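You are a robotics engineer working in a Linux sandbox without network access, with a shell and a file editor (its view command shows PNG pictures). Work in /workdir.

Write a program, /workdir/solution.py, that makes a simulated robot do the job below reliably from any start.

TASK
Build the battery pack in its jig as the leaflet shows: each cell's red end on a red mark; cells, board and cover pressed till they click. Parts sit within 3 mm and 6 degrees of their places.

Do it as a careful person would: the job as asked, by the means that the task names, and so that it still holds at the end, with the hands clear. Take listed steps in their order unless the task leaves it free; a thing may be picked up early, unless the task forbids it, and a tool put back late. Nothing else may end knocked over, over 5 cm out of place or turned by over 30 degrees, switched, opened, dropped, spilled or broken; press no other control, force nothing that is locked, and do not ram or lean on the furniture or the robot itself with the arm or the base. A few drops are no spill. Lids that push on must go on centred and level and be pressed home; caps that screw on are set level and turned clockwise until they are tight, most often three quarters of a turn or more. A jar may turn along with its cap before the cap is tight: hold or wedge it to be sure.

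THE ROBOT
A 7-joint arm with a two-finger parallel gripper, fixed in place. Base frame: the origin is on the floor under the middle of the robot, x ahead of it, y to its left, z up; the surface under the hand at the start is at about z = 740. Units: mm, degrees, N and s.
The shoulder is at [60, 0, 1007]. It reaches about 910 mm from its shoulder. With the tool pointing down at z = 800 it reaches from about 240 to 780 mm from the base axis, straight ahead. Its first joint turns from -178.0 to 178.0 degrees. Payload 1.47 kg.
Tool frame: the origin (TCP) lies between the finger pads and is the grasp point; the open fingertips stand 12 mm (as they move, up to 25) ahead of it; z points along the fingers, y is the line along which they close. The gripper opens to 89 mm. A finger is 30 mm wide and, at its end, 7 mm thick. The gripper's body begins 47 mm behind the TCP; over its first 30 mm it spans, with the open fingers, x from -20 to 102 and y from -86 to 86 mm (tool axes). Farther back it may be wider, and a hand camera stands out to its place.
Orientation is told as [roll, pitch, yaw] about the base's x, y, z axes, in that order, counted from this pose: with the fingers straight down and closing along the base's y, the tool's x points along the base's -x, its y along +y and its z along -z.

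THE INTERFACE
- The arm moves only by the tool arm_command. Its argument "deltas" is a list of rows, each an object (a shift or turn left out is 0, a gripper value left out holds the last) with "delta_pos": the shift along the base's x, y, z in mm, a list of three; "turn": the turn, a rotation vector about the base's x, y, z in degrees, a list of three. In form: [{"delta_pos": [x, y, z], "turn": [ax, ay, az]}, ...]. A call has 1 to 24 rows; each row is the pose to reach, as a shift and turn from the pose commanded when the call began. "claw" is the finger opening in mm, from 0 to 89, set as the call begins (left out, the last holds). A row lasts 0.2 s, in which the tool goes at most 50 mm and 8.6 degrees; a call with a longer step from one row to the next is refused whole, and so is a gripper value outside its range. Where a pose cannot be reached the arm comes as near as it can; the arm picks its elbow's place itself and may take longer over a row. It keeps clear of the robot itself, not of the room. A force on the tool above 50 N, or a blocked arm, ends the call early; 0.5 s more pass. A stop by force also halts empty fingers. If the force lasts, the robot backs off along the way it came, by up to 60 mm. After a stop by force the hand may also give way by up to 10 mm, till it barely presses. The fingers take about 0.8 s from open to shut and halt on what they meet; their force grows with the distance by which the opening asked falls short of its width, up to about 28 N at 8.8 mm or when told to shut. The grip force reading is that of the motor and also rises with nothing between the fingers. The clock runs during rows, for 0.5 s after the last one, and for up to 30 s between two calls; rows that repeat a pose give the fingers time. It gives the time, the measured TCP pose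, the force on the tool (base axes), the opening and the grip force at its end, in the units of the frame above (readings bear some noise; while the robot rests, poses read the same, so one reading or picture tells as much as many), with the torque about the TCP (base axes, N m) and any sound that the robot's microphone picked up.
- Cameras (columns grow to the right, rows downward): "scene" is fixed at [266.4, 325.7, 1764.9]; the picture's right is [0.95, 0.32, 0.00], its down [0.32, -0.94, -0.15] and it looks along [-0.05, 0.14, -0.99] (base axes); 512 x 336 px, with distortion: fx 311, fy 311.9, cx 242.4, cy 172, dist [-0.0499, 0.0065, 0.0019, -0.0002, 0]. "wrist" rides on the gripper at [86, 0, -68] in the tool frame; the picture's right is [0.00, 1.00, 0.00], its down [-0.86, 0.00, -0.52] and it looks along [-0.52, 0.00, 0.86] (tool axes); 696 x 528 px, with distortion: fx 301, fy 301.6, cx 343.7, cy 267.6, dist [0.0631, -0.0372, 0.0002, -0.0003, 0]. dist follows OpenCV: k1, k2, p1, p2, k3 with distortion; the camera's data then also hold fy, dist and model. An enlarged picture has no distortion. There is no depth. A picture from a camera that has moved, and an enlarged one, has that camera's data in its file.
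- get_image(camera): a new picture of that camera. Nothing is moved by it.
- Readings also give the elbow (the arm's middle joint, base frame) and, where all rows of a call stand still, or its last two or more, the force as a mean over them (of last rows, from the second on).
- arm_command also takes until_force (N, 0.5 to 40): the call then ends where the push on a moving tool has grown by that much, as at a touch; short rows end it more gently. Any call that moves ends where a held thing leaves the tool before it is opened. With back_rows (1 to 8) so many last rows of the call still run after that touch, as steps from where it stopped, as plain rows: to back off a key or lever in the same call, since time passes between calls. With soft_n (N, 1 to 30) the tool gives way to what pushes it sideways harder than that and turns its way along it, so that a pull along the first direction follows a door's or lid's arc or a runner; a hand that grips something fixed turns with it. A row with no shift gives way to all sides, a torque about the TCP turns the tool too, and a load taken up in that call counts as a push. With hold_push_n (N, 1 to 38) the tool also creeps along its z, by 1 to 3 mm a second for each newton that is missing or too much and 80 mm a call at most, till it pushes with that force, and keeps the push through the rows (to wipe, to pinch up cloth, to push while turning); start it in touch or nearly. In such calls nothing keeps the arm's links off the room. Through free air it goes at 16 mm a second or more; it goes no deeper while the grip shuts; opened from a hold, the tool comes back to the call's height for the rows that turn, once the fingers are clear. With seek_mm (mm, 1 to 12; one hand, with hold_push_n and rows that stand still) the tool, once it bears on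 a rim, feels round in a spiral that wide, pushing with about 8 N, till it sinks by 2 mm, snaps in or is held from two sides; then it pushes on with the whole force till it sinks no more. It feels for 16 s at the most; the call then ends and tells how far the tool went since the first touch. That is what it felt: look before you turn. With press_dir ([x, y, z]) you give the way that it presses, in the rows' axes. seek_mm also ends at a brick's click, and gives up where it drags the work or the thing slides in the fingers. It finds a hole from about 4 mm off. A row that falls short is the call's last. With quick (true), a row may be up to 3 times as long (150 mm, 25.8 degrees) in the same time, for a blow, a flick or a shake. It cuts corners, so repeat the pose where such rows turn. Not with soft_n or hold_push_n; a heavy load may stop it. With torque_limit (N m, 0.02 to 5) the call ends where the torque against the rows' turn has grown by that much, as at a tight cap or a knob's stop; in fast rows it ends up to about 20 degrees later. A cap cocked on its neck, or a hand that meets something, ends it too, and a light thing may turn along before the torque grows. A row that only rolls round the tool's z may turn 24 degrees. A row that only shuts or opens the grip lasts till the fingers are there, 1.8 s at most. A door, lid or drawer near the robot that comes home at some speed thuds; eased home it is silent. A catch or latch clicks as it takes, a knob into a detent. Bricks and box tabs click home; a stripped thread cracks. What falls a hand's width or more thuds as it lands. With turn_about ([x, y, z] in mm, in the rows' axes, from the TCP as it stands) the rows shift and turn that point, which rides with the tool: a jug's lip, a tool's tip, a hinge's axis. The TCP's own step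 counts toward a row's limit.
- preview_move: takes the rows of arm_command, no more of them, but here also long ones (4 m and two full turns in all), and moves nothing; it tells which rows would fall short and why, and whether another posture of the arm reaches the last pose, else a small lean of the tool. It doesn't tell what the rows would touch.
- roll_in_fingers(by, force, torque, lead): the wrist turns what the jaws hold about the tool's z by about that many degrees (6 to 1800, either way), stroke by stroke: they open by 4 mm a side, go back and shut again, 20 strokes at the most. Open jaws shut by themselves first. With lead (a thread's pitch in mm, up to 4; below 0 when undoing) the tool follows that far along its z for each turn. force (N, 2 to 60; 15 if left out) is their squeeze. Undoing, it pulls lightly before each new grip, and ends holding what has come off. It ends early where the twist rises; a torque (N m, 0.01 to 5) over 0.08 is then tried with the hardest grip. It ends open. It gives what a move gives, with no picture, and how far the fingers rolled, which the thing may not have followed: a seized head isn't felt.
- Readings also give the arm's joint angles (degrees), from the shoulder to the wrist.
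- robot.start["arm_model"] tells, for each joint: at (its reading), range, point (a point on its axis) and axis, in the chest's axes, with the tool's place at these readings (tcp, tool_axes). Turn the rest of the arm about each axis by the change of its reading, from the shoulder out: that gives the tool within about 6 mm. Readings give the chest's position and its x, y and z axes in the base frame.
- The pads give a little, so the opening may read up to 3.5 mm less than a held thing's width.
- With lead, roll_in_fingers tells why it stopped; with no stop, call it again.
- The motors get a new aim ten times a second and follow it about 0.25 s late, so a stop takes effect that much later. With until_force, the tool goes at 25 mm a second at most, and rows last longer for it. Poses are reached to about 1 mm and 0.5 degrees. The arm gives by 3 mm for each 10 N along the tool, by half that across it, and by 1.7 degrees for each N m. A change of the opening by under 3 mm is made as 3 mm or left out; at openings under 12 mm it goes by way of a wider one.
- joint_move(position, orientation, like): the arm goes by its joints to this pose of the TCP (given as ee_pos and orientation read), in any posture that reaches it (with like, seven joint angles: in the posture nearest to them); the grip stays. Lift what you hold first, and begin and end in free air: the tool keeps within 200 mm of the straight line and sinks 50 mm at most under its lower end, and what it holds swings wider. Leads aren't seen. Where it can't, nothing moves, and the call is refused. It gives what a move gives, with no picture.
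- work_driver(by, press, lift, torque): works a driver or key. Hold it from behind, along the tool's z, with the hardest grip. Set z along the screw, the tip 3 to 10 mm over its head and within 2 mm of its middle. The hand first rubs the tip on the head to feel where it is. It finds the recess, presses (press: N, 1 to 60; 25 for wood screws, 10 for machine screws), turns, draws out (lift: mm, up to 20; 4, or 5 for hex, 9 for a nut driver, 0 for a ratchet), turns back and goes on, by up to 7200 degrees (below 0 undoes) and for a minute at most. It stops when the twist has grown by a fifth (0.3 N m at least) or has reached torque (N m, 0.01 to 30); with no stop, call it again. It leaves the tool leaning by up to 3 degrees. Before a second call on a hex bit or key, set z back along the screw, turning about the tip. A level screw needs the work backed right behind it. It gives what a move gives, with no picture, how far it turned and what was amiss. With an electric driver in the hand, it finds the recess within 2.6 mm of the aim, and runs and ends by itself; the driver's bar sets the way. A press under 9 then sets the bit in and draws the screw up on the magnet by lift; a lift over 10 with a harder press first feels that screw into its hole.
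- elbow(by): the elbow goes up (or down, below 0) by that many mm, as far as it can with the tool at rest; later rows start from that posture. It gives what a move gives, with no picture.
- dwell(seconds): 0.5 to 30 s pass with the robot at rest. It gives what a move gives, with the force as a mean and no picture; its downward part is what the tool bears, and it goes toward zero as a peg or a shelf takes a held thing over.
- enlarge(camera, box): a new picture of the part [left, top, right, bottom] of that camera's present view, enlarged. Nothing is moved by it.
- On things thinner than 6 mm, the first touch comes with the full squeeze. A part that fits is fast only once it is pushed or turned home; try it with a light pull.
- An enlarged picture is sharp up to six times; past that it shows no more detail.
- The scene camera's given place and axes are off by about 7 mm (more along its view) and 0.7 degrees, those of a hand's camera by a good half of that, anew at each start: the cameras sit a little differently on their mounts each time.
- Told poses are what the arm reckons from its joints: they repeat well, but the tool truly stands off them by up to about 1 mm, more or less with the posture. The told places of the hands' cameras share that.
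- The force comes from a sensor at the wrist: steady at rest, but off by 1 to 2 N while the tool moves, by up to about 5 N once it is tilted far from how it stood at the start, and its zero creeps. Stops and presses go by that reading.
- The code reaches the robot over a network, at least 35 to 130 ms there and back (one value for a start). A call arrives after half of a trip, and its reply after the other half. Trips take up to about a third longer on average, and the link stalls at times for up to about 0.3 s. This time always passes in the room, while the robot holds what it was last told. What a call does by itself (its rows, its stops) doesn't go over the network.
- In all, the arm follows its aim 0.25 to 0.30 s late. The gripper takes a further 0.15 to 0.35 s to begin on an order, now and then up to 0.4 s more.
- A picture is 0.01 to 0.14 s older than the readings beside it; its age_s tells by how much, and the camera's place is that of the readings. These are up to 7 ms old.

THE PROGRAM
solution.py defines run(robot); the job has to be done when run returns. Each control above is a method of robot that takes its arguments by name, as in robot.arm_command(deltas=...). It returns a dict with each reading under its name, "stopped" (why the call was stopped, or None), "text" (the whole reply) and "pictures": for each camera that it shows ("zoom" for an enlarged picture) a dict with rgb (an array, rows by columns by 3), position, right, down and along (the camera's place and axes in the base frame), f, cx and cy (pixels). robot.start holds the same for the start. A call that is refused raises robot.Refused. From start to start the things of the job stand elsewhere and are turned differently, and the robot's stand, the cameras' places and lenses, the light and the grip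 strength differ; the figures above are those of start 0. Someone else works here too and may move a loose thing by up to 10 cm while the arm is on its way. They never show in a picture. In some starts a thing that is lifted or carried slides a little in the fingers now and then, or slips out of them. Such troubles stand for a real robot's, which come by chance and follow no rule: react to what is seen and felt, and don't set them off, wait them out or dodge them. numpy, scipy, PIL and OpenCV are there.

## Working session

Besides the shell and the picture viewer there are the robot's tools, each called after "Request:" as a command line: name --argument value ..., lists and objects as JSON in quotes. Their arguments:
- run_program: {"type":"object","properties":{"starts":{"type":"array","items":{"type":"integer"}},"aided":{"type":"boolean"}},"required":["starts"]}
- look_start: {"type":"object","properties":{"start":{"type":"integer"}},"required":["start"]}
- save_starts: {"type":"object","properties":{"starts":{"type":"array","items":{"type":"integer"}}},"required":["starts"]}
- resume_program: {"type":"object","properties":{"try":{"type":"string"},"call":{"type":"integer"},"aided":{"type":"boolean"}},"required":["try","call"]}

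Start 0 reads:
t: 0.0
ee_pos: [-13.9, 374.7, 1011.6]
orientation: [0.0, -0.1, 0.1]
force: [0.0, 0.0, 0.0]
moment: [0.0, 0.0, 0.0]
gripper_width: 88.8
grip_force: 0.0
joint angles: [100.6, -18.4, 0.5, 128.2, 0.1, 70.2, -79.1]
elbow: [67.2, -42.0, 1301.9]
chest position: [-0.1, -0.2, 1007.0]
chest axes: [[1.0, 0.0, 0.0], [0.0, 1.0, 0.0], [0.0, 0.0, 1.0]]
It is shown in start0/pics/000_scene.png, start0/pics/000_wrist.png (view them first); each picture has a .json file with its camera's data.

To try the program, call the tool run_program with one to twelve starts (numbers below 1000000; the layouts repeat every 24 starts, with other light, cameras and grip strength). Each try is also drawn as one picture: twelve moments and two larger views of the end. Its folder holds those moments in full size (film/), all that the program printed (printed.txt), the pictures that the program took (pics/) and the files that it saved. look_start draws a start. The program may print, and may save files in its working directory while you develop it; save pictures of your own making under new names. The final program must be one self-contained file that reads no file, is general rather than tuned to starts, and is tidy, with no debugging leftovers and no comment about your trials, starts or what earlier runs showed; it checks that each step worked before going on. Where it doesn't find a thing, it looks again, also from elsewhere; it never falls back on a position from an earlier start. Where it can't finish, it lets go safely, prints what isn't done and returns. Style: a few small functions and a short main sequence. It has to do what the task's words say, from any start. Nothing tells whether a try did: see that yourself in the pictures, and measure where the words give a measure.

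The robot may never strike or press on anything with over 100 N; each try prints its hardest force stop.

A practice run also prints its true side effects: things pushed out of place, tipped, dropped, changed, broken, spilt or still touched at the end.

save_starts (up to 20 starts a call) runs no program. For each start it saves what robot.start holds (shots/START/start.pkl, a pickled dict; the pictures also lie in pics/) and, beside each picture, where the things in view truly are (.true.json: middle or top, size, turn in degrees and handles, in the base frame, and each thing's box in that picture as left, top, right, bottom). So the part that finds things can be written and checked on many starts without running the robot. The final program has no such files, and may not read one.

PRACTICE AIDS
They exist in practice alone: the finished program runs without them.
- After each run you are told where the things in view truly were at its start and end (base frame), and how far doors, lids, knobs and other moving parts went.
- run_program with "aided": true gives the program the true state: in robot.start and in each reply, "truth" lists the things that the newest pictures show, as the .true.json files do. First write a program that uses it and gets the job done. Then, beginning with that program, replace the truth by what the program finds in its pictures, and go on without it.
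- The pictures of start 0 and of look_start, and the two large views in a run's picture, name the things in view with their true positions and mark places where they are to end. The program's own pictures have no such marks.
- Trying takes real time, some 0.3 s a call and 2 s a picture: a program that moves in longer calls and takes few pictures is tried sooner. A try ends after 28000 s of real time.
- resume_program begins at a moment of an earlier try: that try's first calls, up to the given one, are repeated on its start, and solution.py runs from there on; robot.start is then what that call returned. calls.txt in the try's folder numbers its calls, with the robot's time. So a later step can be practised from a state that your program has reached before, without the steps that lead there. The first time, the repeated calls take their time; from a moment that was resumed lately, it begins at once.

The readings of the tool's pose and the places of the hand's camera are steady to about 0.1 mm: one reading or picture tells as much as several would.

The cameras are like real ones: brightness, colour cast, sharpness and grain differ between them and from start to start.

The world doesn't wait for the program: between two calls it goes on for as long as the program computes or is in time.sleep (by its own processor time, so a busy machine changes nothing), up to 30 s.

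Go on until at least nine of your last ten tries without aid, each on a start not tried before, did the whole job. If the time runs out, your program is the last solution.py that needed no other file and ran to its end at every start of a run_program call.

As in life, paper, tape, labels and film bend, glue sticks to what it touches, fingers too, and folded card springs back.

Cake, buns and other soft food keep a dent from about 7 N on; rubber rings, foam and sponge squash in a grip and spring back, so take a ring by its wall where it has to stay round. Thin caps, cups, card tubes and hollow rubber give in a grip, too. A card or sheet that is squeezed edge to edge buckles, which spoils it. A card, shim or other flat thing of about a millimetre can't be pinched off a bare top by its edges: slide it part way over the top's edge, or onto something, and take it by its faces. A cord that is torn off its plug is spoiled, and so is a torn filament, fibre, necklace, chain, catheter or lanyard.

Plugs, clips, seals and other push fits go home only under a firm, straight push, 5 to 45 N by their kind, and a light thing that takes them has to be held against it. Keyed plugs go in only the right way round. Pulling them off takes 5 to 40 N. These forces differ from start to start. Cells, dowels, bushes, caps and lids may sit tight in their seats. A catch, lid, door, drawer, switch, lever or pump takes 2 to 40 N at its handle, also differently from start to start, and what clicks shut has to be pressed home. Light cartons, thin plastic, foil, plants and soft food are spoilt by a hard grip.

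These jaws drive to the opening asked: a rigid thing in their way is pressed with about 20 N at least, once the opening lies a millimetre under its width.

```bash
cd /workdir; ls -laR . | head -50; cat start0/pics/*.json
```

```text
.:
total 16
drwxr-xr-x  4 agent agent 4096 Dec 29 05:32 .
drwxr-xr-x 22 root  root  4096 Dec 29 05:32 ..
drwxr-xr-x  2 agent agent 4096 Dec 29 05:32 pics
drwxr-xr-x  3 agent agent 4096 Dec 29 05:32 start0

./pics:
total 8
drwxr-xr-x 2 agent agent 4096 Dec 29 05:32 .
drwxr-xr-x 4 agent agent 4096 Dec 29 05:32 ..

./start0:
total 12
drwxr-xr-x 3 agent agent 4096 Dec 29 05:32 .
drwxr-xr-x 4 agent agent 4096 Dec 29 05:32 ..
drwxr-xr-x 2 agent agent 4096 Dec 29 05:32 pics

./start0/pics:
total 816
drwxr-xr-x 2 agent agent   4096 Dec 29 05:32 .
drwxr-xr-x 3 agent agent   4096 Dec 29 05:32 ..
-rw-r--r-- 1 agent agent    274 Jan  1  1970 000_scene.json
-rw-r--r-- 1 agent agent 293474 Jan  1  1970 000_scene.png
-rw-r--r-- 1 agent agent    273 Jan  1  1970 000_wrist.json
-rw-r--r-- 1 agent agent 520261 Jan  1  1970 000_wrist.png
{"position": [266.4, 325.7, 1764.9], "right": [0.9467, 0.3221, 0.0], "down": [0.3186, -0.9364, -0.1471], "along": [-0.0474, 0.1393, -0.9891], "f": 311.0, "cx": 242.4, "cy": 172.0, "fy": 311.9, "dist": [-0.0499, 0.0065, 0.0019, -0.0002, 0], "model": "radial", "age_s": 0.075}{"position": [-100.6, 373.7, 1079.8], "right": [-0.0025, 1.0, 0.0011], "down": [0.8559, 0.0015, 0.5172], "along": [0.5172, 0.0022, -0.8559], "f": 301.0, "cx": 343.7, "cy": 267.6, "fy": 301.6, "dist": [0.0631, -0.0372, 0.0002, -0.0003, 0], "model": "radial", "age_s": 0.036}
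```

View /workdir/start0/pics/000_scene.png

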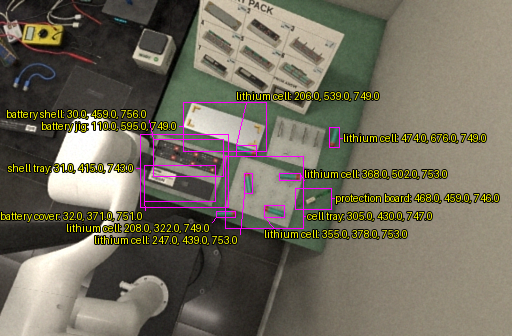

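View /workdir/start0/pics/000_wrist.png

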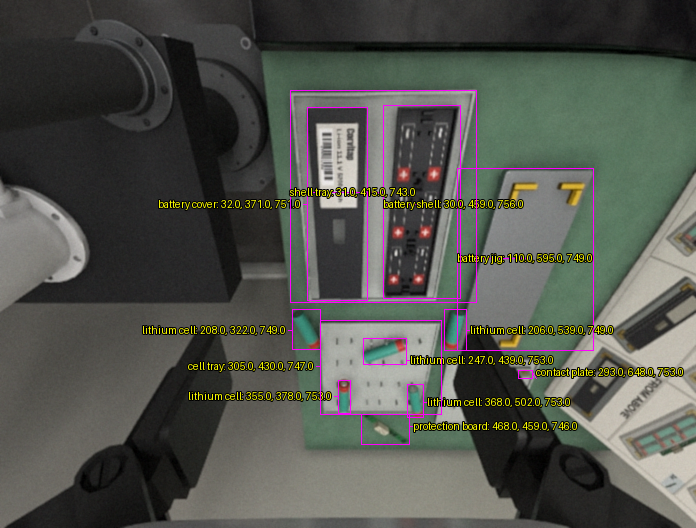

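Request:
save_starts --starts '[0,1,2,3,4,5,6,7,8,9,10,11,12,13,14,15,16,17,18,19]'

```text
shots/0: start.pkl, pics/000_scene.true.json, pics/000_wrist.true.json
shots/1: start.pkl, pics/000_scene.true.json, pics/000_wrist.true.json
shots/2: start.pkl, pics/000_scene.true.json, pics/000_wrist.true.json
shots/3: start.pkl, pics/000_scene.true.json, pics/000_wrist.true.json
shots/4: start.pkl, pics/000_scene.true.json, pics/000_wrist.true.json
shots/5: start.pkl, pics/000_scene.true.json, pics/000_wrist.true.json
shots/6: start.pkl, pics/000_scene.true.json, pics/000_wrist.true.json
shots/7: start.pkl, pics/000_scene.true.json, pics/000_wrist.true.json
shots/8: start.pkl, pics/000_scene.true.json, pics/000_wrist.true.json
shots/9: start.pkl, pics/000_scene.true.json, pics/000_wrist.true.json
shots/10: start.pkl, pics/000_scene.true.json, pics/000_wrist.true.json
shots/11: start.pkl, pics/000_scene.true.json, pics/000_wrist.true.json
shots/12: start.pkl, pics/000_scene.true.json, pics/000_wrist.true.json
shots/13: start.pkl, pics/000_scene.true.json, pics/000_wrist.true.json
shots/14: start.pkl, pics/000_scene.true.json, pics/000_wrist.true.json
shots/15: start.pkl, pics/000_scene.true.json, pics/000_wrist.true.json
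shots/16: start.pkl, pics/000_scene.true.json, pics/000_wrist.true.json
shots/17: start.pkl, pics/000_scene.true.json, pics/000_wrist.true.json
shots/18: start.pkl, pics/000_scene.true.json, pics/000_wrist.true.json
shots/19: start.pkl, pics/000_scene.true.json, pics/000_wrist.true.json
```

```bash
cd /workdir; ls -R shots/0; cat shots/0/pics/*.true.json; nproc; free -g; python3 -c "import cv2, scipy, numpy, sys; print(cv2.__version__, scipy.__version__, numpy.__version__, sys.version)"
```

```text
shots/0:
pics
start.pkl

shots/0/pics:
000_scene.json
000_scene.png
000_scene.true.json
000_wrist.json
000_wrist.png
000_wrist.true.json
{"time_s": 0.0, "things": [{"name": "battery jig", "centre": [110.0, 595.0, 749.0], "size": [264.0, 92.0, 19.0], "yaw": 0.0, "tilt": 0, "foot_top_z": [740.0, 759.0], "box": [183, 102, 266, 151]}, {"name": "battery shell", "centre": [30.0, 459.0, 756.0], "size": [225.0, 57.0, 24.0], "yaw": 1.0, "tilt": 0, "foot_top_z": [744.0, 768.0], "box": [153, 139, 223, 176]}, {"name": "contact plate", "centre": [293.0, 648.0, 753.0], "size": [2.0, 51.0, 17.0], "yaw": 2.0, "tilt": 0, "foot_top_z": [744.0, 761.0]}, {"name": "protection board", "centre": [468.0, 459.0, 746.0], "size": [130.0, 13.0, 13.0], "yaw": -136.0, "tilt": 0, "foot_top_z": [740.0, 753.0], "box": [295, 188, 331, 209]}, {"name": "battery cover", "centre": [32.0, 371.0, 751.0], "size": [225.0, 57.0, 15.0], "yaw": 1.0, "tilt": 0, "foot_top_z": [744.0, 759.0], "box": [144, 165, 215, 201]}, {"name": "lithium cell", "centre": [206.0, 539.0, 749.0], "size": [65.0, 18.0, 18.0], "yaw": 1.0, "tilt": 90, "foot_top_z": [740.0, 758.0], "box": [236, 145, 256, 156]}, {"name": "lithium cell", "centre": [355.0, 378.0, 753.0], "size": [65.0, 18.0, 18.0], "yaw": 180.0, "tilt": 0, "foot_top_z": [744.0, 762.0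], "box": [264, 205, 284, 217]}, {"name": "lithium cell", "centre": [208.0, 322.0, 749.0], "size": [65.0, 18.0, 18.0], "yaw": 20.0, "tilt": 0, "foot_top_z": [740.0, 758.0], "box": [216, 211, 235, 217]}, {"name": "lithium cell", "centre": [368.0, 502.0, 753.0], "size": [65.0, 18.0, 18.0], "yaw": 14.0, "tilt": 22, "foot_top_z": [741.0, 765.0], "box": [279, 173, 300, 180]}, {"name": "lithium cell", "centre": [247.0, 439.0, 753.0], "size": [65.0, 18.0, 18.0], "yaw": 117.0, "tilt": 0, "foot_top_z": [744.0, 762.0], "box": [244, 173, 252, 193]}, {"name": "lithium cell", "centre": [474.0, 676.0, 749.0], "size": [65.0, 18.0, 18.0], "yaw": -91.0, "tilt": 0, "foot_top_z": [740.0, 758.0], "box": [329, 127, 339, 147]}, {"name": "shell tray", "centre": [31.0, 415.0, 743.0], "size": [250.0, 176.0, 7.0], "yaw": 1.0, "tilt": 0, "foot_top_z": [740.0, 747.0], "box": [140, 134, 228, 207]}, {"name": "cell tray", "centre": [305.0, 430.0, 747.0], "size": [216.0, 176.0, 14.0], "yaw": 0.0, "tilt": 0, "foot_top_z": [740.0, 754.0], "box": [225, 156, 303, 228]}]}{"time_s": 0.0, "things": [{"name": "battery jig", "centre": [110.0, 595.0, 749.0], "size": [264.0, 92.0, 19.0], "yaw": 0.0, "tilt": 0, "foot_top_z": [740.0, 759.0], "box": [457, 168, 593, 350]}, {"name": "battery shell", "centre": [30.0, 459.0, 756.0], "size": [225.0, 57.0, 24.0], "yaw": 1.0, "tilt": 0, "foot_top_z": [744.0, 768.0], "box": [383, 105, 460, 298]}, {"name": "contact plate", "centre": [293.0, 648.0, 753.0], "size": [2.0, 51.0, 17.0], "yaw": 2.0, "tilt": 0, "foot_top_z": [744.0, 761.0], "box": [518, 370, 532, 378]}, {"name": "protection board", "centre": [468.0, 459.0, 746.0], "size": [130.0, 13.0, 13.0], "yaw": -136.0, "tilt": 0, "foot_top_z": [740.0, 753.0], "box": [361, 414, 409, 444]}, {"name": "battery cover", "centre": [32.0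, 371.0, 751.0], "size": [225.0, 57.0, 15.0], "yaw": 1.0, "tilt": 0, "foot_top_z": [744.0, 759.0], "box": [307, 107, 367, 300]}, {"name": "lithium cell", "centre": [206.0, 539.0, 749.0], "size": [65.0, 18.0, 18.0], "yaw": 1.0, "tilt": 90, "foot_top_z": [740.0, 758.0], "box": [444, 309, 466, 350]}, {"name": "lithium cell", "centre": [355.0, 378.0, 753.0], "size": [65.0, 18.0, 18.0], "yaw": 180.0, "tilt": 0, "foot_top_z": [744.0, 762.0], "box": [338, 380, 350, 413]}, {"name": "lithium cell", "centre": [208.0, 322.0, 749.0], "size": [65.0, 18.0, 18.0], "yaw": 20.0, "tilt": 0, "foot_top_z": [740.0, 758.0], "box": [292, 309, 320, 349]}, {"name": "lithium cell", "centre": [368.0, 502.0, 753.0], "size": [65.0, 18.0, 18.0], "yaw": 14.0, "tilt": 22, "foot_top_z": [741.0, 765.0], "box": [407, 384, 423, 417]}, {"name": "lithium cell", "centre": [247.0, 439.0, 753.0], "size": [65.0, 18.0, 18.0], "yaw": 117.0, "tilt": 0, "foot_top_z": [744.0, 762.0], "box": [363, 338, 406, 364]}, {"name": "lithium cell", "centre": [474.0, 676.0, 749.0], "size": [65.0, 18.0, 18.0], "yaw": -91.0, "tilt": 0, "foot_top_z": [740.0, 758.0]}, {"name": "shell tray", "centre": [31.0, 415.0, 743.0], "size": [250.0, 176.0, 7.0], "yaw": 1.0, "tilt": 0, "foot_top_z": [740.0, 747.0], "box": [290, 90, 476, 302]}, {"name": "cell tray", "centre": [305.0, 430.0, 747.0], "size": [216.0, 176.0, 14.0], "yaw": 0.0, "tilt": 0, "foot_top_z": [740.0, 754.0], "box": [320, 320, 441, 414]}]}2
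               total        used        free      shared  buff/cache   available
Mem:               3           0           3           0           0           3
Swap:              0           0           0
4.12.0 1.16.1 2.3.5 3.13.15 (main, Aug  5 2026, 12:25:43) [GCC 15.3.0]
```

```bash
cd /workdir; python3 -c "
import pickle
s=pickle.load(open('shots/0/start.pkl','rb'))
for k,v in s.items():
    if k=='pictures':
        for c,p in v.items(): print(c,{a:(b if a!='rgb' else b.shape) for a,b in p.items()})
    else: print(k,v)
"
python3 -c "
import pickle,cv2,numpy as np
for g in range(2):
    ims=[]
    for i in range(g*10,g*10+10):
        s=pickle.load(open(f'/workdir/shots/{i}/start.pkl','rb'))
        ims.append(s['pictures']['scene']['rgb'][:,:,::-1])
        print(i,s['ee_pos'],s['orientation'],s['pictures']['scene']['position'],s['pictures']['scene']['rgb'].shape,s['pictures']['wrist']['rgb'].shape, s['pictures']['scene']['f'], s['pictures']['wrist']['f'])
    ims+= [ims[0]*0]*2
    cv2.imwrite(f'/workdir/pics/sc{g}.png',np.vstack([np.hstack(ims[j*3:j*3+3]) for j in range(4)]))
"
```

```text
stopped None
text t: 0.0
ee_pos: [-13.9, 374.7, 1011.6]
orientation: [0.0, -0.1, 0.1]
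force: [0.0, 0.0, 0.0]
moment: [0.0, 0.0, 0.0]
gripper_width: 88.8
grip_force: 0.0
joint angles: [100.6, -18.4, 0.5, 128.2, 0.1, 70.2, -79.1]
elbow: [67.2, -42.0, 1301.9]
chest position: [-0.1, -0.2, 1007.0]
chest axes: [[1.0, 0.0, 0.0], [0.0, 1.0, 0.0], [0.0, 0.0, 1.0]]
t 0.0
ee_pos [-13.9, 374.7, 1011.6]
orientation [0.0, -0.1, 0.1]
force [0.0, 0.0, 0.0]
moment [0.0, 0.0, 0.0]
gripper_width 88.8
grip_force 0.0
joint angles [100.6, -18.4, 0.5, 128.2, 0.1, 70.2, -79.1]
elbow [67.2, -42.0, 1301.9]
chest position [-0.1, -0.2, 1007.0]
chest axes [[1.0, 0.0, 0.0], [0.0, 1.0, 0.0], [0.0, 0.0, 1.0]]
scene {'position': array([ 266.4,  325.7, 1764.9]), 'right': array([0.9467, 0.3221, 0.    ]), 'down': array([ 0.3186, -0.9364, -0.1471]), 'along': array([-0.0474,  0.1393, -0.9891]), 'f': 311.0, 'cx': 242.4, 'cy': 172.0, 'fy': 311.9, 'dist': array([-0.0499,  0.0065,  0.0019, -0.0002,  0.    ]), 'model': 'radial', 'age_s': 0.075, 'rgb': (336, 512, 3)}
wrist {'position': array([-100.6,  373.7, 1079.8]), 'right': array([-0.0025,  1.    ,  0.0011]), 'down': array([0.8559, 0.0015, 0.5172]), 'along': array([ 0.5172,  0.0022, -0.8559]), 'f': 301.0, 'cx': 343.7, 'cy': 267.6, 'fy': 301.6, 'dist': array([ 0.0631, -0.0372,  0.0002, -0.0003,  0.    ]), 'model': 'radial', 'age_s': 0.036, 'rgb': (528, 696, 3)}
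arm_model {'at': [100.58, -18.43, 0.54, 128.23, 0.11, 70.17, -79.07], 'range': [[-175.0, 175.0], [-116.0, 118.0], [-175.0, 175.0], [-3.0, 181.0], [-175.0, 175.0], [-95.0, 178.0], [-175.0, 175.0]], 'point': [[60.0, 0.0, 0.0], [60.0, 0.0, 0.0], [77.0, -91.0, 278.0], [67.4, -42.2, 294.6], [0.4, 299.8, 251.4], [0.4, 299.8, 251.4], [-14.0, 374.5, 154.5]], 'axis': [[0.0, 0.0, 1.0], [-0.983, -0.1837, 0.0], [0.0581, -0.3107, 0.9487], [-0.9813, -0.1924, -0.003], [-0.1801, 0.9235, -0.3388], [-0.9814, -0.1918, -0.0011], [0.001, 0.0007, -1.0]], 'slides': [False, False, False, False, False, False, False], 'tcp': [-13.9, 374.6, 4.7], 'tool_axes': [[-1.0, -0.0023, -0.001], [-0.0023, 1.0, 0.0007], [0.001, 0.0007, -1.0]]}
0 [-13.9, 374.7, 1011.6] [0.0, -0.1, 0.1] [ 266.4  325.7 1764.9] (336, 512, 3) (528, 696, 3) 311.0 301.0
1 [411.2, 170.7, 1019.7] [-0.1, 0.0, -0.1] [ 258.1 -217.4 1772.9] (336, 512, 3) (528, 696, 3) 300.8 301.0
2 [6.2, 472.9, 1019.4] [0.0, 0.1, 0.0] [ 260.8  204.5 1724.9] (336, 512, 3) (528, 696, 3) 367.4 301.0
3 [32.4, 368.7, 1087.6] [0.0, 0.0, 0.0] [ 294.6  116.5 2039.6] (336, 512, 3) (528, 696, 3) 442.7 301.0
4 [146.4, 452.4, 1065.5] [0.0, 0.0, 0.0] [ 410.2  230.4 1756.4] (336, 512, 3) (528, 696, 3) 273.8 301.0
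5 [60.3, 352.6, 988.4] [0.0, 0.0, 0.0] [ 176.7   19.  2040.8] (336, 512, 3) (528, 696, 3) 442.7 301.0
6 [348.7, 196.3, 1009.3] [-0.1, 0.0, 0.2] [ 176.8  264.6 1720.8] (336, 512, 3) (528, 696, 3) 334.1 301.0
7 [395.4, -32.5, 1088.1] [0.0, 0.0, 0.0] [ 4.4730e+02 -1.0000e-01  1.6957e+03] (336, 512, 3) (528, 696, 3) 350.2 301.0
8 [-32.5, 521.2, 1046.3] [0.0, 0.1, -0.1] [ 330.2  185.8 1800.6] (336, 512, 3) (528, 696, 3) 329.5 301.0
9 [-54.7, 470.1, 979.1] [0.0, 0.0, 0.0] [ 253.8  135.6 2070.3] (336, 512, 3) (528, 696, 3) 442.7 301.0
10 [92.5, -396.6, 1073.8] [0.0, 0.0, 0.0] [ 193.  -470.4 1721.6] (336, 512, 3) (528, 696, 3) 387.7 301.0
11 [445.1, 127.5, 1027.8] [0.0, -0.1, 0.1] [ 225.1 -369.  1738.4] (336, 512, 3) (528, 696, 3) 287.5 301.0
12 [75.7, 431.6, 1025.3] [0.0, 0.0, 0.0] [ 348.1  127.4 1740.9] (336, 512, 3) (528, 696, 3) 442.3 301.0
13 [446.9, -292.4, 1007.7] [0.0, 0.0, 0.1] [ 210.6  166.6 1691.8] (336, 512, 3) (528, 696, 3) 377.8 301.0
14 [298.1, -289.8, 1083.5] [-0.1, 0.0, 0.0] [ 276.   -71.5 1765. ] (336, 512, 3) (528, 696, 3) 331.7 301.0
15 [231.8, 328.6, 1004.1] [0.1, -0.1, 0.0] [ 250.6  148.7 2110.5] (336, 512, 3) (528, 696, 3) 434.3 301.0
16 [227.3, 411.9, 1003.5] [0.0, 0.0, 0.1] [ 385.1  168.  1653.9] (336, 512, 3) (528, 696, 3) 386.9 301.0
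17 [82.3, 419.5, 1028.5] [0.0, 0.0, 0.0] [ 127.   325.  1785.6] (336, 512, 3) (528, 696, 3) 376.0 301.0
18 [482.3, -228.8, 1006.8] [0.0, 0.0, 0.0] [  46.4  363.6 1519. ] (336, 512, 3) (528, 696, 3) 320.9 301.0
19 [406.7, -298.6, 1065.3] [0.0, 0.0, 0.0] [ 182.    43.9 1738. ] (336, 512, 3) (528, 696, 3) 394.2 301.0
```

View /workdir/pics/sc0.png

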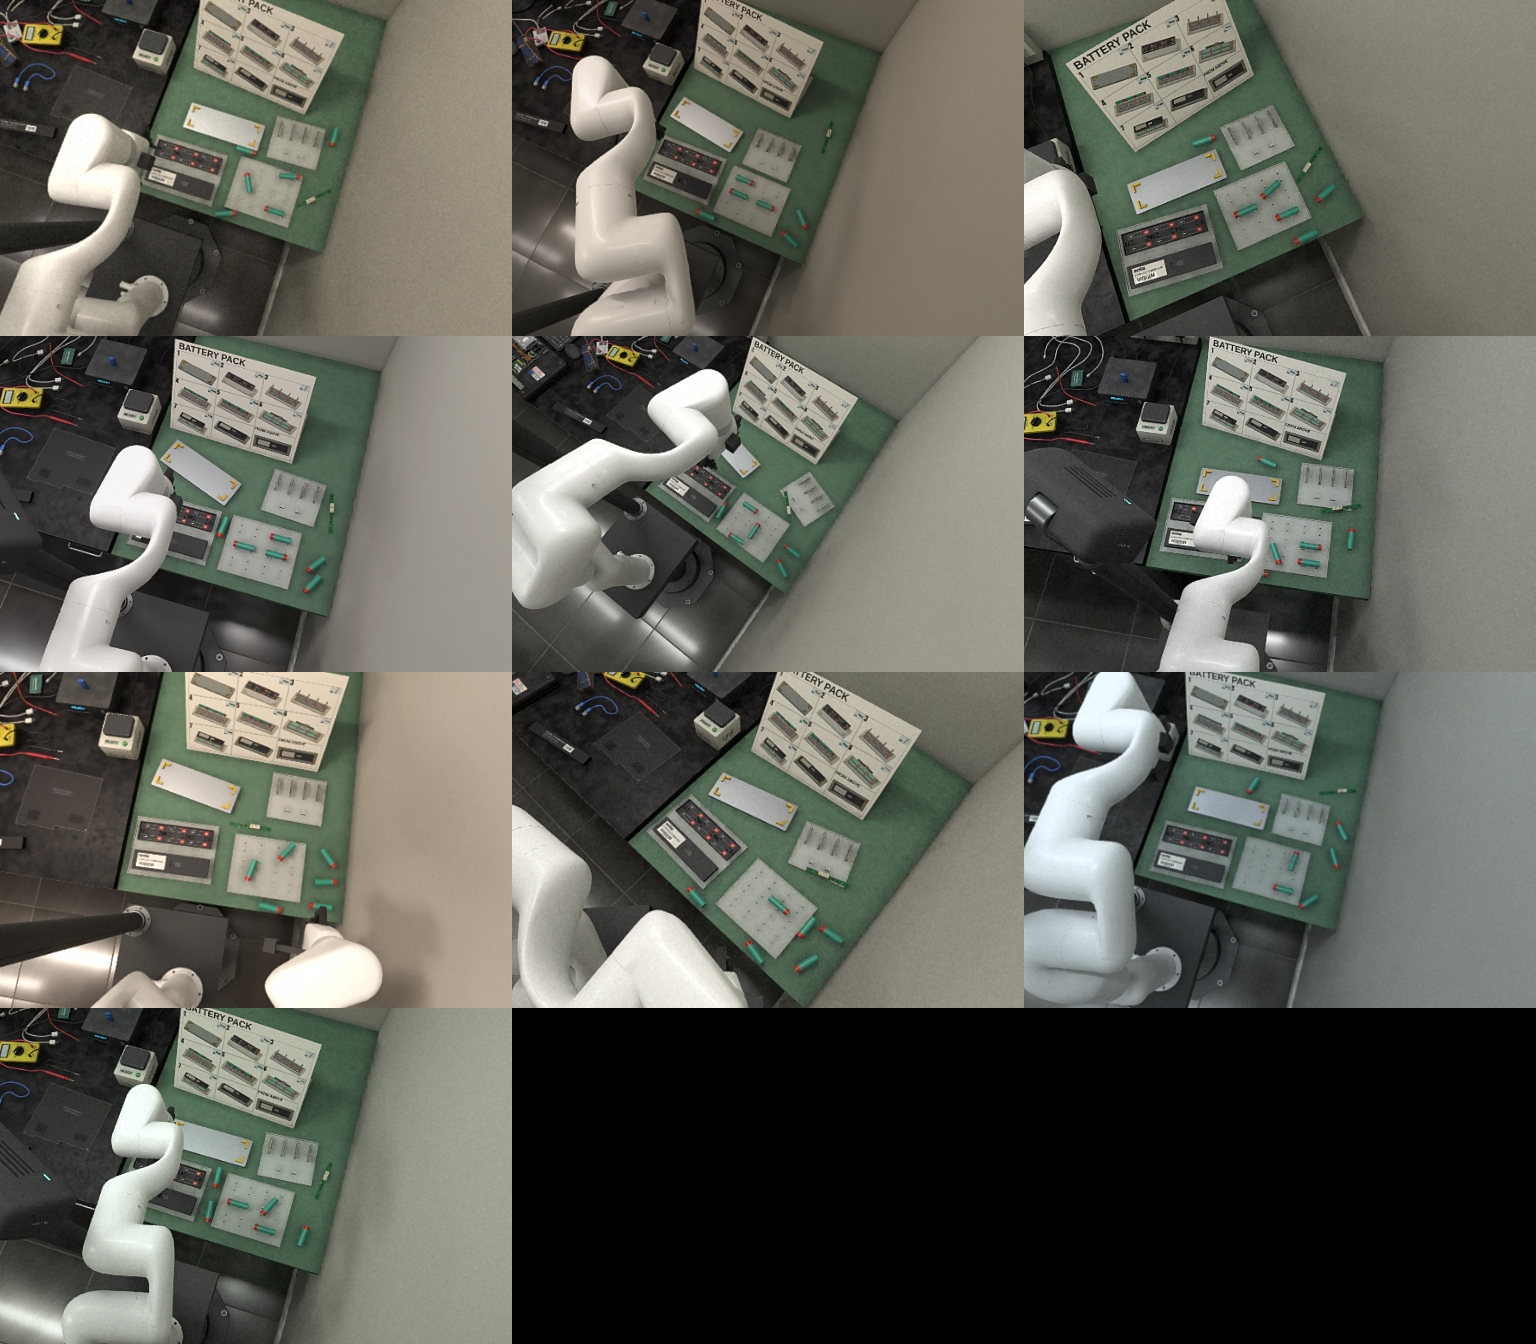

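View /workdir/pics/sc1.png

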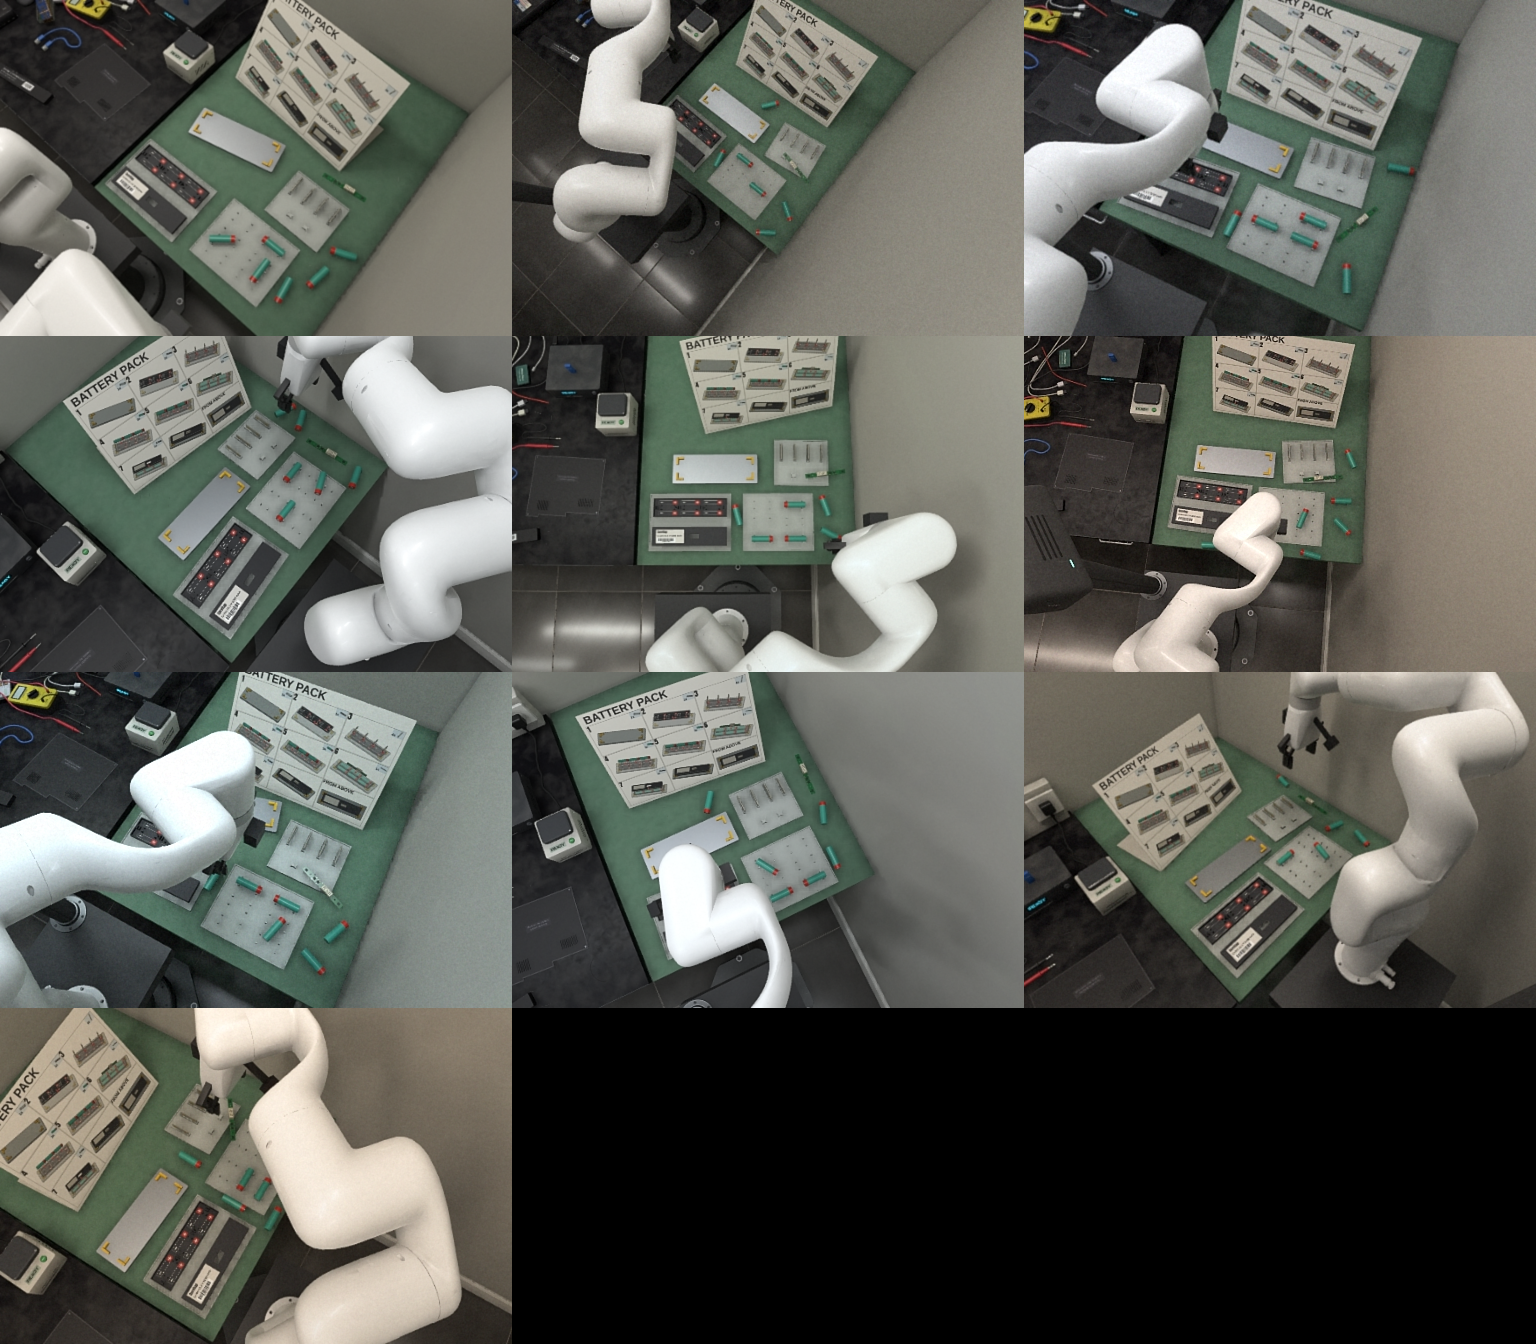

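Request:
save_starts --starts '[20,21,22,23,24,25,26,27]'

```text
shots/20: start.pkl, pics/000_scene.true.json, pics/000_wrist.true.json
shots/21: start.pkl, pics/000_scene.true.json, pics/000_wrist.true.json
shots/22: start.pkl, pics/000_scene.true.json, pics/000_wrist.true.json
shots/23: start.pkl, pics/000_scene.true.json, pics/000_wrist.true.json
shots/24: start.pkl, pics/000_scene.true.json, pics/000_wrist.true.json
shots/25: start.pkl, pics/000_scene.true.json, pics/000_wrist.true.json
shots/26: start.pkl, pics/000_scene.true.json, pics/000_wrist.true.json
shots/27: start.pkl, pics/000_scene.true.json, pics/000_wrist.true.json
```

```bash
cd /workdir; cat > solution.py <<'EOF'
import numpy as np, pickle
def run(robot):
    print(robot.start.get('truth'))
    r=robot.enlarge(camera='scene', box=[190,0,350,120])
    print({k:v for k,v in r.items() if k!='pictures'})
    print({k:(v if k!='rgb' else v.shape) for k,v in r['pictures']['zoom'].items()})
    for b in ([190,0,270,60],[270,0,350,60],[190,45,270,105],[260,55,340,115],[140,130,230,210],[180,95,270,155],[260,110,345,175],[220,150,335,230]):
        r=robot.enlarge(camera='scene', box=b)
    r=robot.enlarge(camera='wrist', box=[370,90,480,200])
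    print({k:(v if k!='rgb' else v.shape) for k,v in r['pictures']['zoom'].items()})
    r=robot.enlarge(camera='wrist', box=[370,190,480,310])
    r=robot.arm_command(deltas=[{'delta_pos':[0,0,1]}])
    print({k:v for k,v in r.items() if k!='pictures'}, r['pictures'].keys())
EOF
python3 - <<'EOF'
import json
for i in range(20):
    d={}
    T=[]
    for c in ('scene','wrist'):
        for t in json.load(open(f'/workdir/shots/{i}/pics/000_{c}.true.json'))['things']:
            k=(t['name'],tuple(t['centre']))
            if k not in d: d[k]=t
    print(i)
    for k,t in sorted(d.items()):
        print('   ',t['name'],t['centre'],t['size'],t['yaw'],t['tilt'],t['foot_top_z'],[x for x in t if x not in('name','centre','size','yaw','tilt','foot_top_z','box')])
EOF
```

```text
0
    battery cover [32.0, 371.0, 751.0] [225.0, 57.0, 15.0] 1.0 0 [744.0, 759.0] []
    battery jig [110.0, 595.0, 749.0] [264.0, 92.0, 19.0] 0.0 0 [740.0, 759.0] []
    battery shell [30.0, 459.0, 756.0] [225.0, 57.0, 24.0] 1.0 0 [744.0, 768.0] []
    cell tray [305.0, 430.0, 747.0] [216.0, 176.0, 14.0] 0.0 0 [740.0, 754.0] []
    contact plate [293.0, 648.0, 753.0] [2.0, 51.0, 17.0] 2.0 0 [744.0, 761.0] []
    lithium cell [206.0, 539.0, 749.0] [65.0, 18.0, 18.0] 1.0 90 [740.0, 758.0] []
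    lithium cell [208.0, 322.0, 749.0] [65.0, 18.0, 18.0] 20.0 0 [740.0, 758.0] []
    lithium cell [247.0, 439.0, 753.0] [65.0, 18.0, 18.0] 117.0 0 [744.0, 762.0] []
    lithium cell [355.0, 378.0, 753.0] [65.0, 18.0, 18.0] 180.0 0 [744.0, 762.0] []
    lithium cell [368.0, 502.0, 753.0] [65.0, 18.0, 18.0] 14.0 22 [741.0, 765.0] []
    lithium cell [474.0, 676.0, 749.0] [65.0, 18.0, 18.0] -91.0 0 [740.0, 758.0] []
    protection board [468.0, 459.0, 746.0] [130.0, 13.0, 13.0] -136.0 0 [740.0, 753.0] []
    shell tray [31.0, 415.0, 743.0] [250.0, 176.0, 7.0] 1.0 0 [740.0, 747.0] []
1
    battery cover [342.0, 104.0, 751.0] [225.0, 57.0, 15.0] -88.0 0 [744.0, 759.0] []
    battery jig [568.0, 107.0, 749.0] [264.0, 92.0, 19.0] -99.0 0 [740.0, 759.0] []
    battery shell [430.0, 107.0, 756.0] [225.0, 57.0, 24.0] -88.0 0 [744.0, 768.0] []
    contact plate [588.0, -219.0, 753.0] [2.0, 51.0, 17.0] -90.0 0 [744.0, 761.0] []
    contact plate [589.0, -177.0, 753.0] [2.0, 51.0, 17.0] -90.0 0 [744.0, 761.0] []
    contact plate [589.0, -135.0, 753.0] [2.0, 51.0, 17.0] -90.0 0 [744.0, 761.0] []
    contact plate [589.0, -93.0, 753.0] [2.0, 51.0, 17.0] -90.0 0 [744.0, 761.0] []
    lithium cell [270.0, -31.0, 749.0] [65.0, 18.0, 18.0] 90.0 0 [740.0, 758.0] []
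    lithium cell [310.0, -321.0, 749.0] [65.0, 18.0, 18.0] 69.0 0 [740.0, 758.0] []
    lithium cell [380.0, -205.0, 753.0] [65.0, 18.0, 18.0] -90.0 0 [744.0, 762.0] []
    lithium cell [380.0, -105.0, 753.0] [65.0, 18.0, 18.0] 90.0 0 [744.0, 762.0] []
    lithium cell [388.0, -336.0, 749.0] [65.0, 18.0, 18.0] -136.0 0 [740.0, 758.0] []
    lithium cell [432.0, -105.0, 753.0] [65.0, 18.0, 18.0] -90.0 0 [744.0, 762.0] []Traceback (most recent call last):
  File "<stdin>", line 11, in <module>
KeyError: 'size'
```

Request:
run_program --starts '[0]' --aided true

```text
start 0: the program ran to its end; ended at 1 s after 12 calls; force stops 0; side effects: none; picture: runs/003_start0/film.png
truly, at the start (base frame, mm): battery jig middle [110.0, 595.0, 749.0], turned 0.0 degrees; battery shell middle [30.0, 459.0, 756.0], turned 1.0 degrees; contact plate middle [293.0, 648.0, 753.0], turned 2.0 degrees; protection board middle [468.0, 459.0, 746.0], turned -136.0 degrees; battery cover middle [32.0, 371.0, 751.0], turned 1.0 degrees; lithium cell middle [206.0, 539.0, 749.0], turned 1.0 degrees; lithium cell middle [355.0, 378.0, 753.0], turned 180.0 degrees; lithium cell middle [208.0, 322.0, 749.0], turned 20.0 degrees; lithium cell middle [368.0, 502.0, 753.0], turned 14.0 degrees; lithium cell middle [247.0, 439.0, 753.0], turned 117.0 degrees; lithium cell middle [474.0, 676.0, 749.0], turned -91.0 degrees; shell tray middle [31.0, 415.0, 743.0], turned 1.0 degrees; cell tray middle [305.0, 430.0, 747.0], turned 0.0 degrees
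truly, at the end (base frame, mm): battery jig middle [110.0, 595.0, 749.0], turned 0.0 degrees; battery shell middle [30.0, 459.0, 756.0], turned 1.0 degrees; contact plate middle [293.0, 648.0, 753.0], turned 2.0 degrees; protection board middle [468.0, 459.0, 746.0], turned -136.0 degrees; battery cover middle [32.0, 371.0, 751.0], turned 1.0 degrees; lithium cell middle [206.0, 539.0, 749.0], turned 1.0 degrees; lithium cell middle [355.0, 378.0, 753.0], turned 180.0 degrees; lithium cell middle [208.0, 322.0, 749.0], turned 20.0 degrees; lithium cell middle [368.0, 502.0, 753.0], turned 14.0 degrees; lithium cell middle [247.0, 439.0, 753.0], turned 117.0 degrees; lithium cell middle [474.0, 676.0, 749.0], turned -91.0 degrees; shell tray middle [31.0, 415.0, 743.0], turned 1.0 degrees; cell tray middle [305.0, 430.0, 747.0], turned 0.0 degrees
nelbow: [67.2, -42.0, 1301.9]\njoints allow a turn about the tool's z of: [260.0, -100.0]\nchest position: [-0.1, -0.2, 1007.0]\nchest axes: [[1.0, 0.0, 0.0], [0.0, 1.0, 0.0], [0.0, 0.0, 1.0]]", 't': 1.3, 'ee_pos': [-13.8, 374.7, 1012.8], 'orientation': [0.0, -0.1, 0.1], 'force': [-0.1, 0.3, -0.1], 'moment': [-0.04, -0.02, -0.01], 'gripper_width': 88.8, 'grip_force': 0.0, 'joint angles': [100.6, -18.5, 0.5, 128.1, 0.1, 70.3, -79.1], 'elbow': [67.2, -42.0, 1301.9], "joints allow a turn about the tool's z of": [260.0, -100.0], 'chest position': [-0.1, -0.2, 1007.0], 'chest axes': [[1.0, 0.0, 0.0], [0.0, 1.0, 0.0], [0.0, 0.0, 1.0]], 'truth': [{'name': 'battery jig', 'centre': [110.0, 595.0, 749.0], 'size': [264.0, 92.0, 19.0], 'yaw': 0.0, 'tilt': 0, 'foot_top_z': [740.0, 759.0]}, {'name': 'battery shell', 'centre': [30.0, 459.0, 756.0], 'size': [225.0, 57.0, 24.0], 'yaw': 1.0, 'tilt': 0, 'foot_top_z': [744.0, 768.0]}, {'name':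 'contact plate', 'centre': [293.0, 648.0, 753.0], 'size': [2.0, 51.0, 17.0], 'yaw': 2.0, 'tilt': 0, 'foot_top_z': [744.0, 761.0]}, {'name': 'protection board', 'centre': [468.0, 459.0, 746.0], 'size': [130.0, 13.0, 13.0], 'yaw': -136.0, 'tilt': 0, 'foot_top_z': [740.0, 753.0]}, {'name': 'battery cover', 'centre': [32.0, 371.0, 751.0], 'size': [225.0, 57.0, 15.0], 'yaw': 1.0, 'tilt': 0, 'foot_top_z': [744.0, 759.0]}, {'name': 'lithium cell', 'centre': [206.0, 539.0, 749.0], 'size': [65.0, 18.0, 18.0], 'yaw': 1.0, 'tilt': 90, 'foot_top_z': [740.0, 758.0]}, {'name': 'lithium cell', 'centre': [355.0, 378.0, 753.0], 'size': [65.0, 18.0, 18.0], 'yaw': 180.0, 'tilt': 0, 'foot_top_z': [744.0, 762.0]}, {'name': 'lithium cell', 'centre': [208.0, 322.0, 749.0], 'size': [65.0, 18.0, 18.0], 'yaw': 20.0, 'tilt': 0, 'foot_top_z': [740.0, 758.0]}, {'name': 'lithium cell', 'centre': [368.0, 502.0, 753.0], 'size': [65.0, 18.0, 18.0], 'yaw': 14.0, 'tilt': 22, 'foot_top_z': [741.0, 765.0]}, {'name': 'lithium cell', 'centre': [247.0, 439.0, 753.0], 'size': [65.0, 18.0, 18.0], 'yaw': 117.0, 'tilt': 0, 'foot_top_z': [744.0, 762.0]}, {'name': 'lithium cell', 'centre': [474.0, 676.0, 749.0], 'size': [65.0, 18.0, 18.0], 'yaw': -91.0, 'tilt': 0, 'foot_top_z': [740.0, 758.0]}, {'name': 'shell tray', 'centre': [31.0, 415.0, 743.0], 'size': [250.0, 176.0, 7.0], 'yaw': 1.0, 'tilt': 0, 'foot_top_z': [740.0, 747.0]}, {'name': 'cell tray', 'centre': [305.0, 430.0, 747.0], 'size': [216.0, 176.0, 14.0], 'yaw': 0.0, 'tilt': 0, 'foot_top_z': [740.0, 754.0]}]} dict_keys([])
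```

```bash
cd /workdir; ls -R runs/003_start0; cut -c1-700 runs/003_start0/printed.txt; cat runs/003_start0/calls.txt
python3 - <<'EOF'
import json
for i in range(24):
    for c in ('scene','wrist'):
        for t in json.load(open(f'/workdir/shots/{i}/pics/000_{c}.true.json'))['things']:
            if 'size' not in t: print(i,t)
EOF
```

```text
runs/003_start0:
calls.txt
film
film.png
pics
printed.txt
solution.py

runs/003_start0/film:
00_0s.png
01_0s.png
02_0s.png
03_0s.png
04_0s.png
05_0s.png
06_1s.png
07_1s.png
08_1s.png
09_1s.png
10_1s.png
11_1s.png

runs/003_start0/pics:
000_scene.json
000_scene.png
000_wrist.json
000_wrist.png
001_zoom.json
001_zoom.png
002_zoom.json
002_zoom.png
003_zoom.json
003_zoom.png
004_zoom.json
004_zoom.png
005_zoom.json
005_zoom.png
006_zoom.json
006_zoom.png
007_zoom.json
007_zoom.png
008_zoom.json
008_zoom.png
009_zoom.json
009_zoom.png
010_zoom.json
010_zoom.png
011_zoom.json
011_zoom.png
[{'name': 'battery jig', 'centre': [110.0, 595.0, 749.0], 'size': [264.0, 92.0, 19.0], 'yaw': 0.0, 'tilt': 0, 'foot_top_z': [740.0, 759.0]}, {'name': 'battery shell', 'centre': [30.0, 459.0, 756.0], 'size': [225.0, 57.0, 24.0], 'yaw': 1.0, 'tilt': 0, 'foot_top_z': [744.0, 768.0]}, {'name': 'contact plate', 'centre': [293.0, 648.0, 753.0], 'size': [2.0, 51.0, 17.0], 'yaw': 2.0, 'tilt': 0, 'foot_top_z': [744.0, 761.0]}, {'name': 'protection board', 'centre': [468.0, 459.0, 746.0], 'size': [130.0, 13.0, 13.0], 'yaw': -136.0, 'tilt': 0, 'foot_top_z': [740.0, 753.0]}, {'name': 'battery cover', 'centre': [32.0, 371.0, 751.0], 'size': [225.0, 57.0, 15.0], 'yaw': 1.0, 'tilt': 0, 'foot_top_z': [744.0
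{'stopped': None, 'text': '2.69 times; it has an f, cx and cy of its own', '2.69 times; it has an f, cx and cy of its own': '', 'truth': [{'name': 'battery jig', 'centre': [110.0, 595.0, 749.0], 'size': [264.0, 92.0, 19.0], 'yaw': 0.0, 'tilt': 0, 'foot_top_z': [740.0, 759.0]}, {'name': 'battery shell', 'centre': [30.0, 459.0, 756.0], 'size': [225.0, 57.0, 24.0], 'yaw': 1.0, 'tilt': 0, 'foot_top_z': [744.0, 768.0]}, {'name': 'contact plate', 'centre': [293.0, 648.0, 753.0], 'size': [2.0, 51.0, 17.0], 'yaw': 2.0, 'tilt': 0, 'foot_top_z': [744.0, 761.0]}, {'name': 'protection board', 'centre': [468.0, 459.0, 746.0], 'size': [130.0, 13.0, 13.0], 'yaw': -136.0, 'tilt': 0, 'foot_top_z': [740.0, 75
{'position': array([ 266.4,  325.7, 1764.9]), 'right': array([0.9467, 0.3221, 0.    ]), 'down': array([ 0.3186, -0.9364, -0.1471]), 'along': array([-0.0474,  0.1393, -0.9891]), 'f': 836.0, 'cx': 179.5, 'cy': 472.5, 'age_s': 0.105, 'rgb': (333, 512, 3)}
{'position': array([-100.6,  373.7, 1079.8]), 'right': array([-0.0023,  1.    ,  0.0013]), 'down': array([0.8559, 0.0012, 0.5172]), 'along': array([ 0.5172,  0.0023, -0.8559]), 'f': 1464.4, 'cx': -42.6, 'cy': 847.8, 'age_s': 0.03, 'rgb': (524, 696, 3)}
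{'stopped': None, 'text': "t: 1.3\nee_pos: [-13.8, 374.7, 1012.8]\norientation: [0.0, -0.1, 0.1]\nforce: [-0.1, 0.3, -0.1]\nmoment: [-0.04, -0.02, -0.01]\ngripper_width: 88.8\ngrip_force: 0.0\njoint angles: [100.6, -18.5, 0.5, 128.1, 0.1, 70.3, -79.1]\nelbow: [67.2, -42.0, 1301.9]\njoints allow a turn about the tool's z of: [260.0, -100.0]\nchest position: [-0.1, -0.2, 1007.0]\nchest axes: [[1.0, 0.0, 0.0], [0.0, 1.0, 0.0], [0.0, 0.0, 1.0]]", 't': 1.3, 'ee_pos': [-13.8, 374.7, 1012.8], 'orientation': [0.0, -0.1, 0.1], 'force': [-0.1, 0.3, -0.1], 'moment': [-0.04, -0.02, -0.01], 'gripper_width': 88.8, 'grip_force': 0.0, 'joint angles': [100.6, -18.5, 0.5, 128.1, 0.1, 70.3, -79.1], 'elbow': [6
1 0.0 s enlarge
2 0.1 s enlarge
3 0.1 s enlarge
4 0.2 s enlarge
5 0.2 s enlarge
6 0.3 s enlarge
7 0.3 s enlarge
8 0.4 s enlarge
9 0.4 s enlarge
10 0.5 s enlarge
11 0.5 s enlarge
12 1.3 s arm_command
1 {'name': 'print key', 'centre': [667.0, 310.0, 831.0], 'moves': 'slides', 'axis': [0.0, 0.0, -1.0], 'now': -0.0, 'shut_open': [0.0, 2.0]}
1 {'name': 'print key', 'centre': [667.0, 310.0, 831.0], 'moves': 'slides', 'axis': [0.0, 0.0, -1.0], 'now': -0.0, 'shut_open': [0.0, 2.0], 'box': [449, 387, 461, 397]}
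2 {'name': 'print key', 'centre': [-110.0, 667.0, 831.0], 'moves': 'slides', 'axis': [0.0, 0.0, -1.0], 'now': -0.0, 'shut_open': [0.0, 2.0]}
2 {'name': 'print key', 'centre': [-110.0, 667.0, 831.0], 'moves': 'slides', 'axis': [0.0, 0.0, -1.0], 'now': -0.0, 'shut_open': [0.0, 2.0], 'box': [612, 25, 640, 52]}
8 {'name': 'print key', 'centre': [-160.0, 667.0, 831.0], 'moves': 'slides', 'axis': [0.0, 0.0, -1.0], 'now': -0.0, 'shut_open': [0.0, 2.0]}
8 {'name': 'print key', 'centre': [-160.0, 667.0, 831.0], 'moves': 'slides', 'axis': [0.0, 0.0, -1.0], 'now': -0.0, 'shut_open': [0.0, 2.0], 'box': [535, 5, 560, 32]}
11 {'name': 'print key', 'centre': [617.0, 210.0, 831.0], 'moves': 'slides', 'axis': [0.0, 0.0, -1.0], 'now': -0.0, 'shut_open': [0.0, 2.0]}
11 {'name': 'print key', 'centre': [617.0, 210.0, 831.0], 'moves': 'slides', 'axis': [0.0, 0.0, -1.0], 'now': -0.0, 'shut_open': [0.0, 2.0], 'box': [409, 334, 422, 346]}
23 {'name': 'print key', 'centre': [288.0, 726.0, 831.0], 'moves': 'slides', 'axis': [0.0, 0.0, -1.0], 'now': -0.0, 'shut_open': [0.0, 2.0], 'box': [99, 98, 106, 104]}
23 {'name': 'print key', 'centre': [288.0, 726.0, 831.0], 'moves': 'slides', 'axis': [0.0, 0.0, -1.0], 'now': -0.0, 'shut_open': [0.0, 2.0], 'box': [548, 321, 564, 333]}
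```

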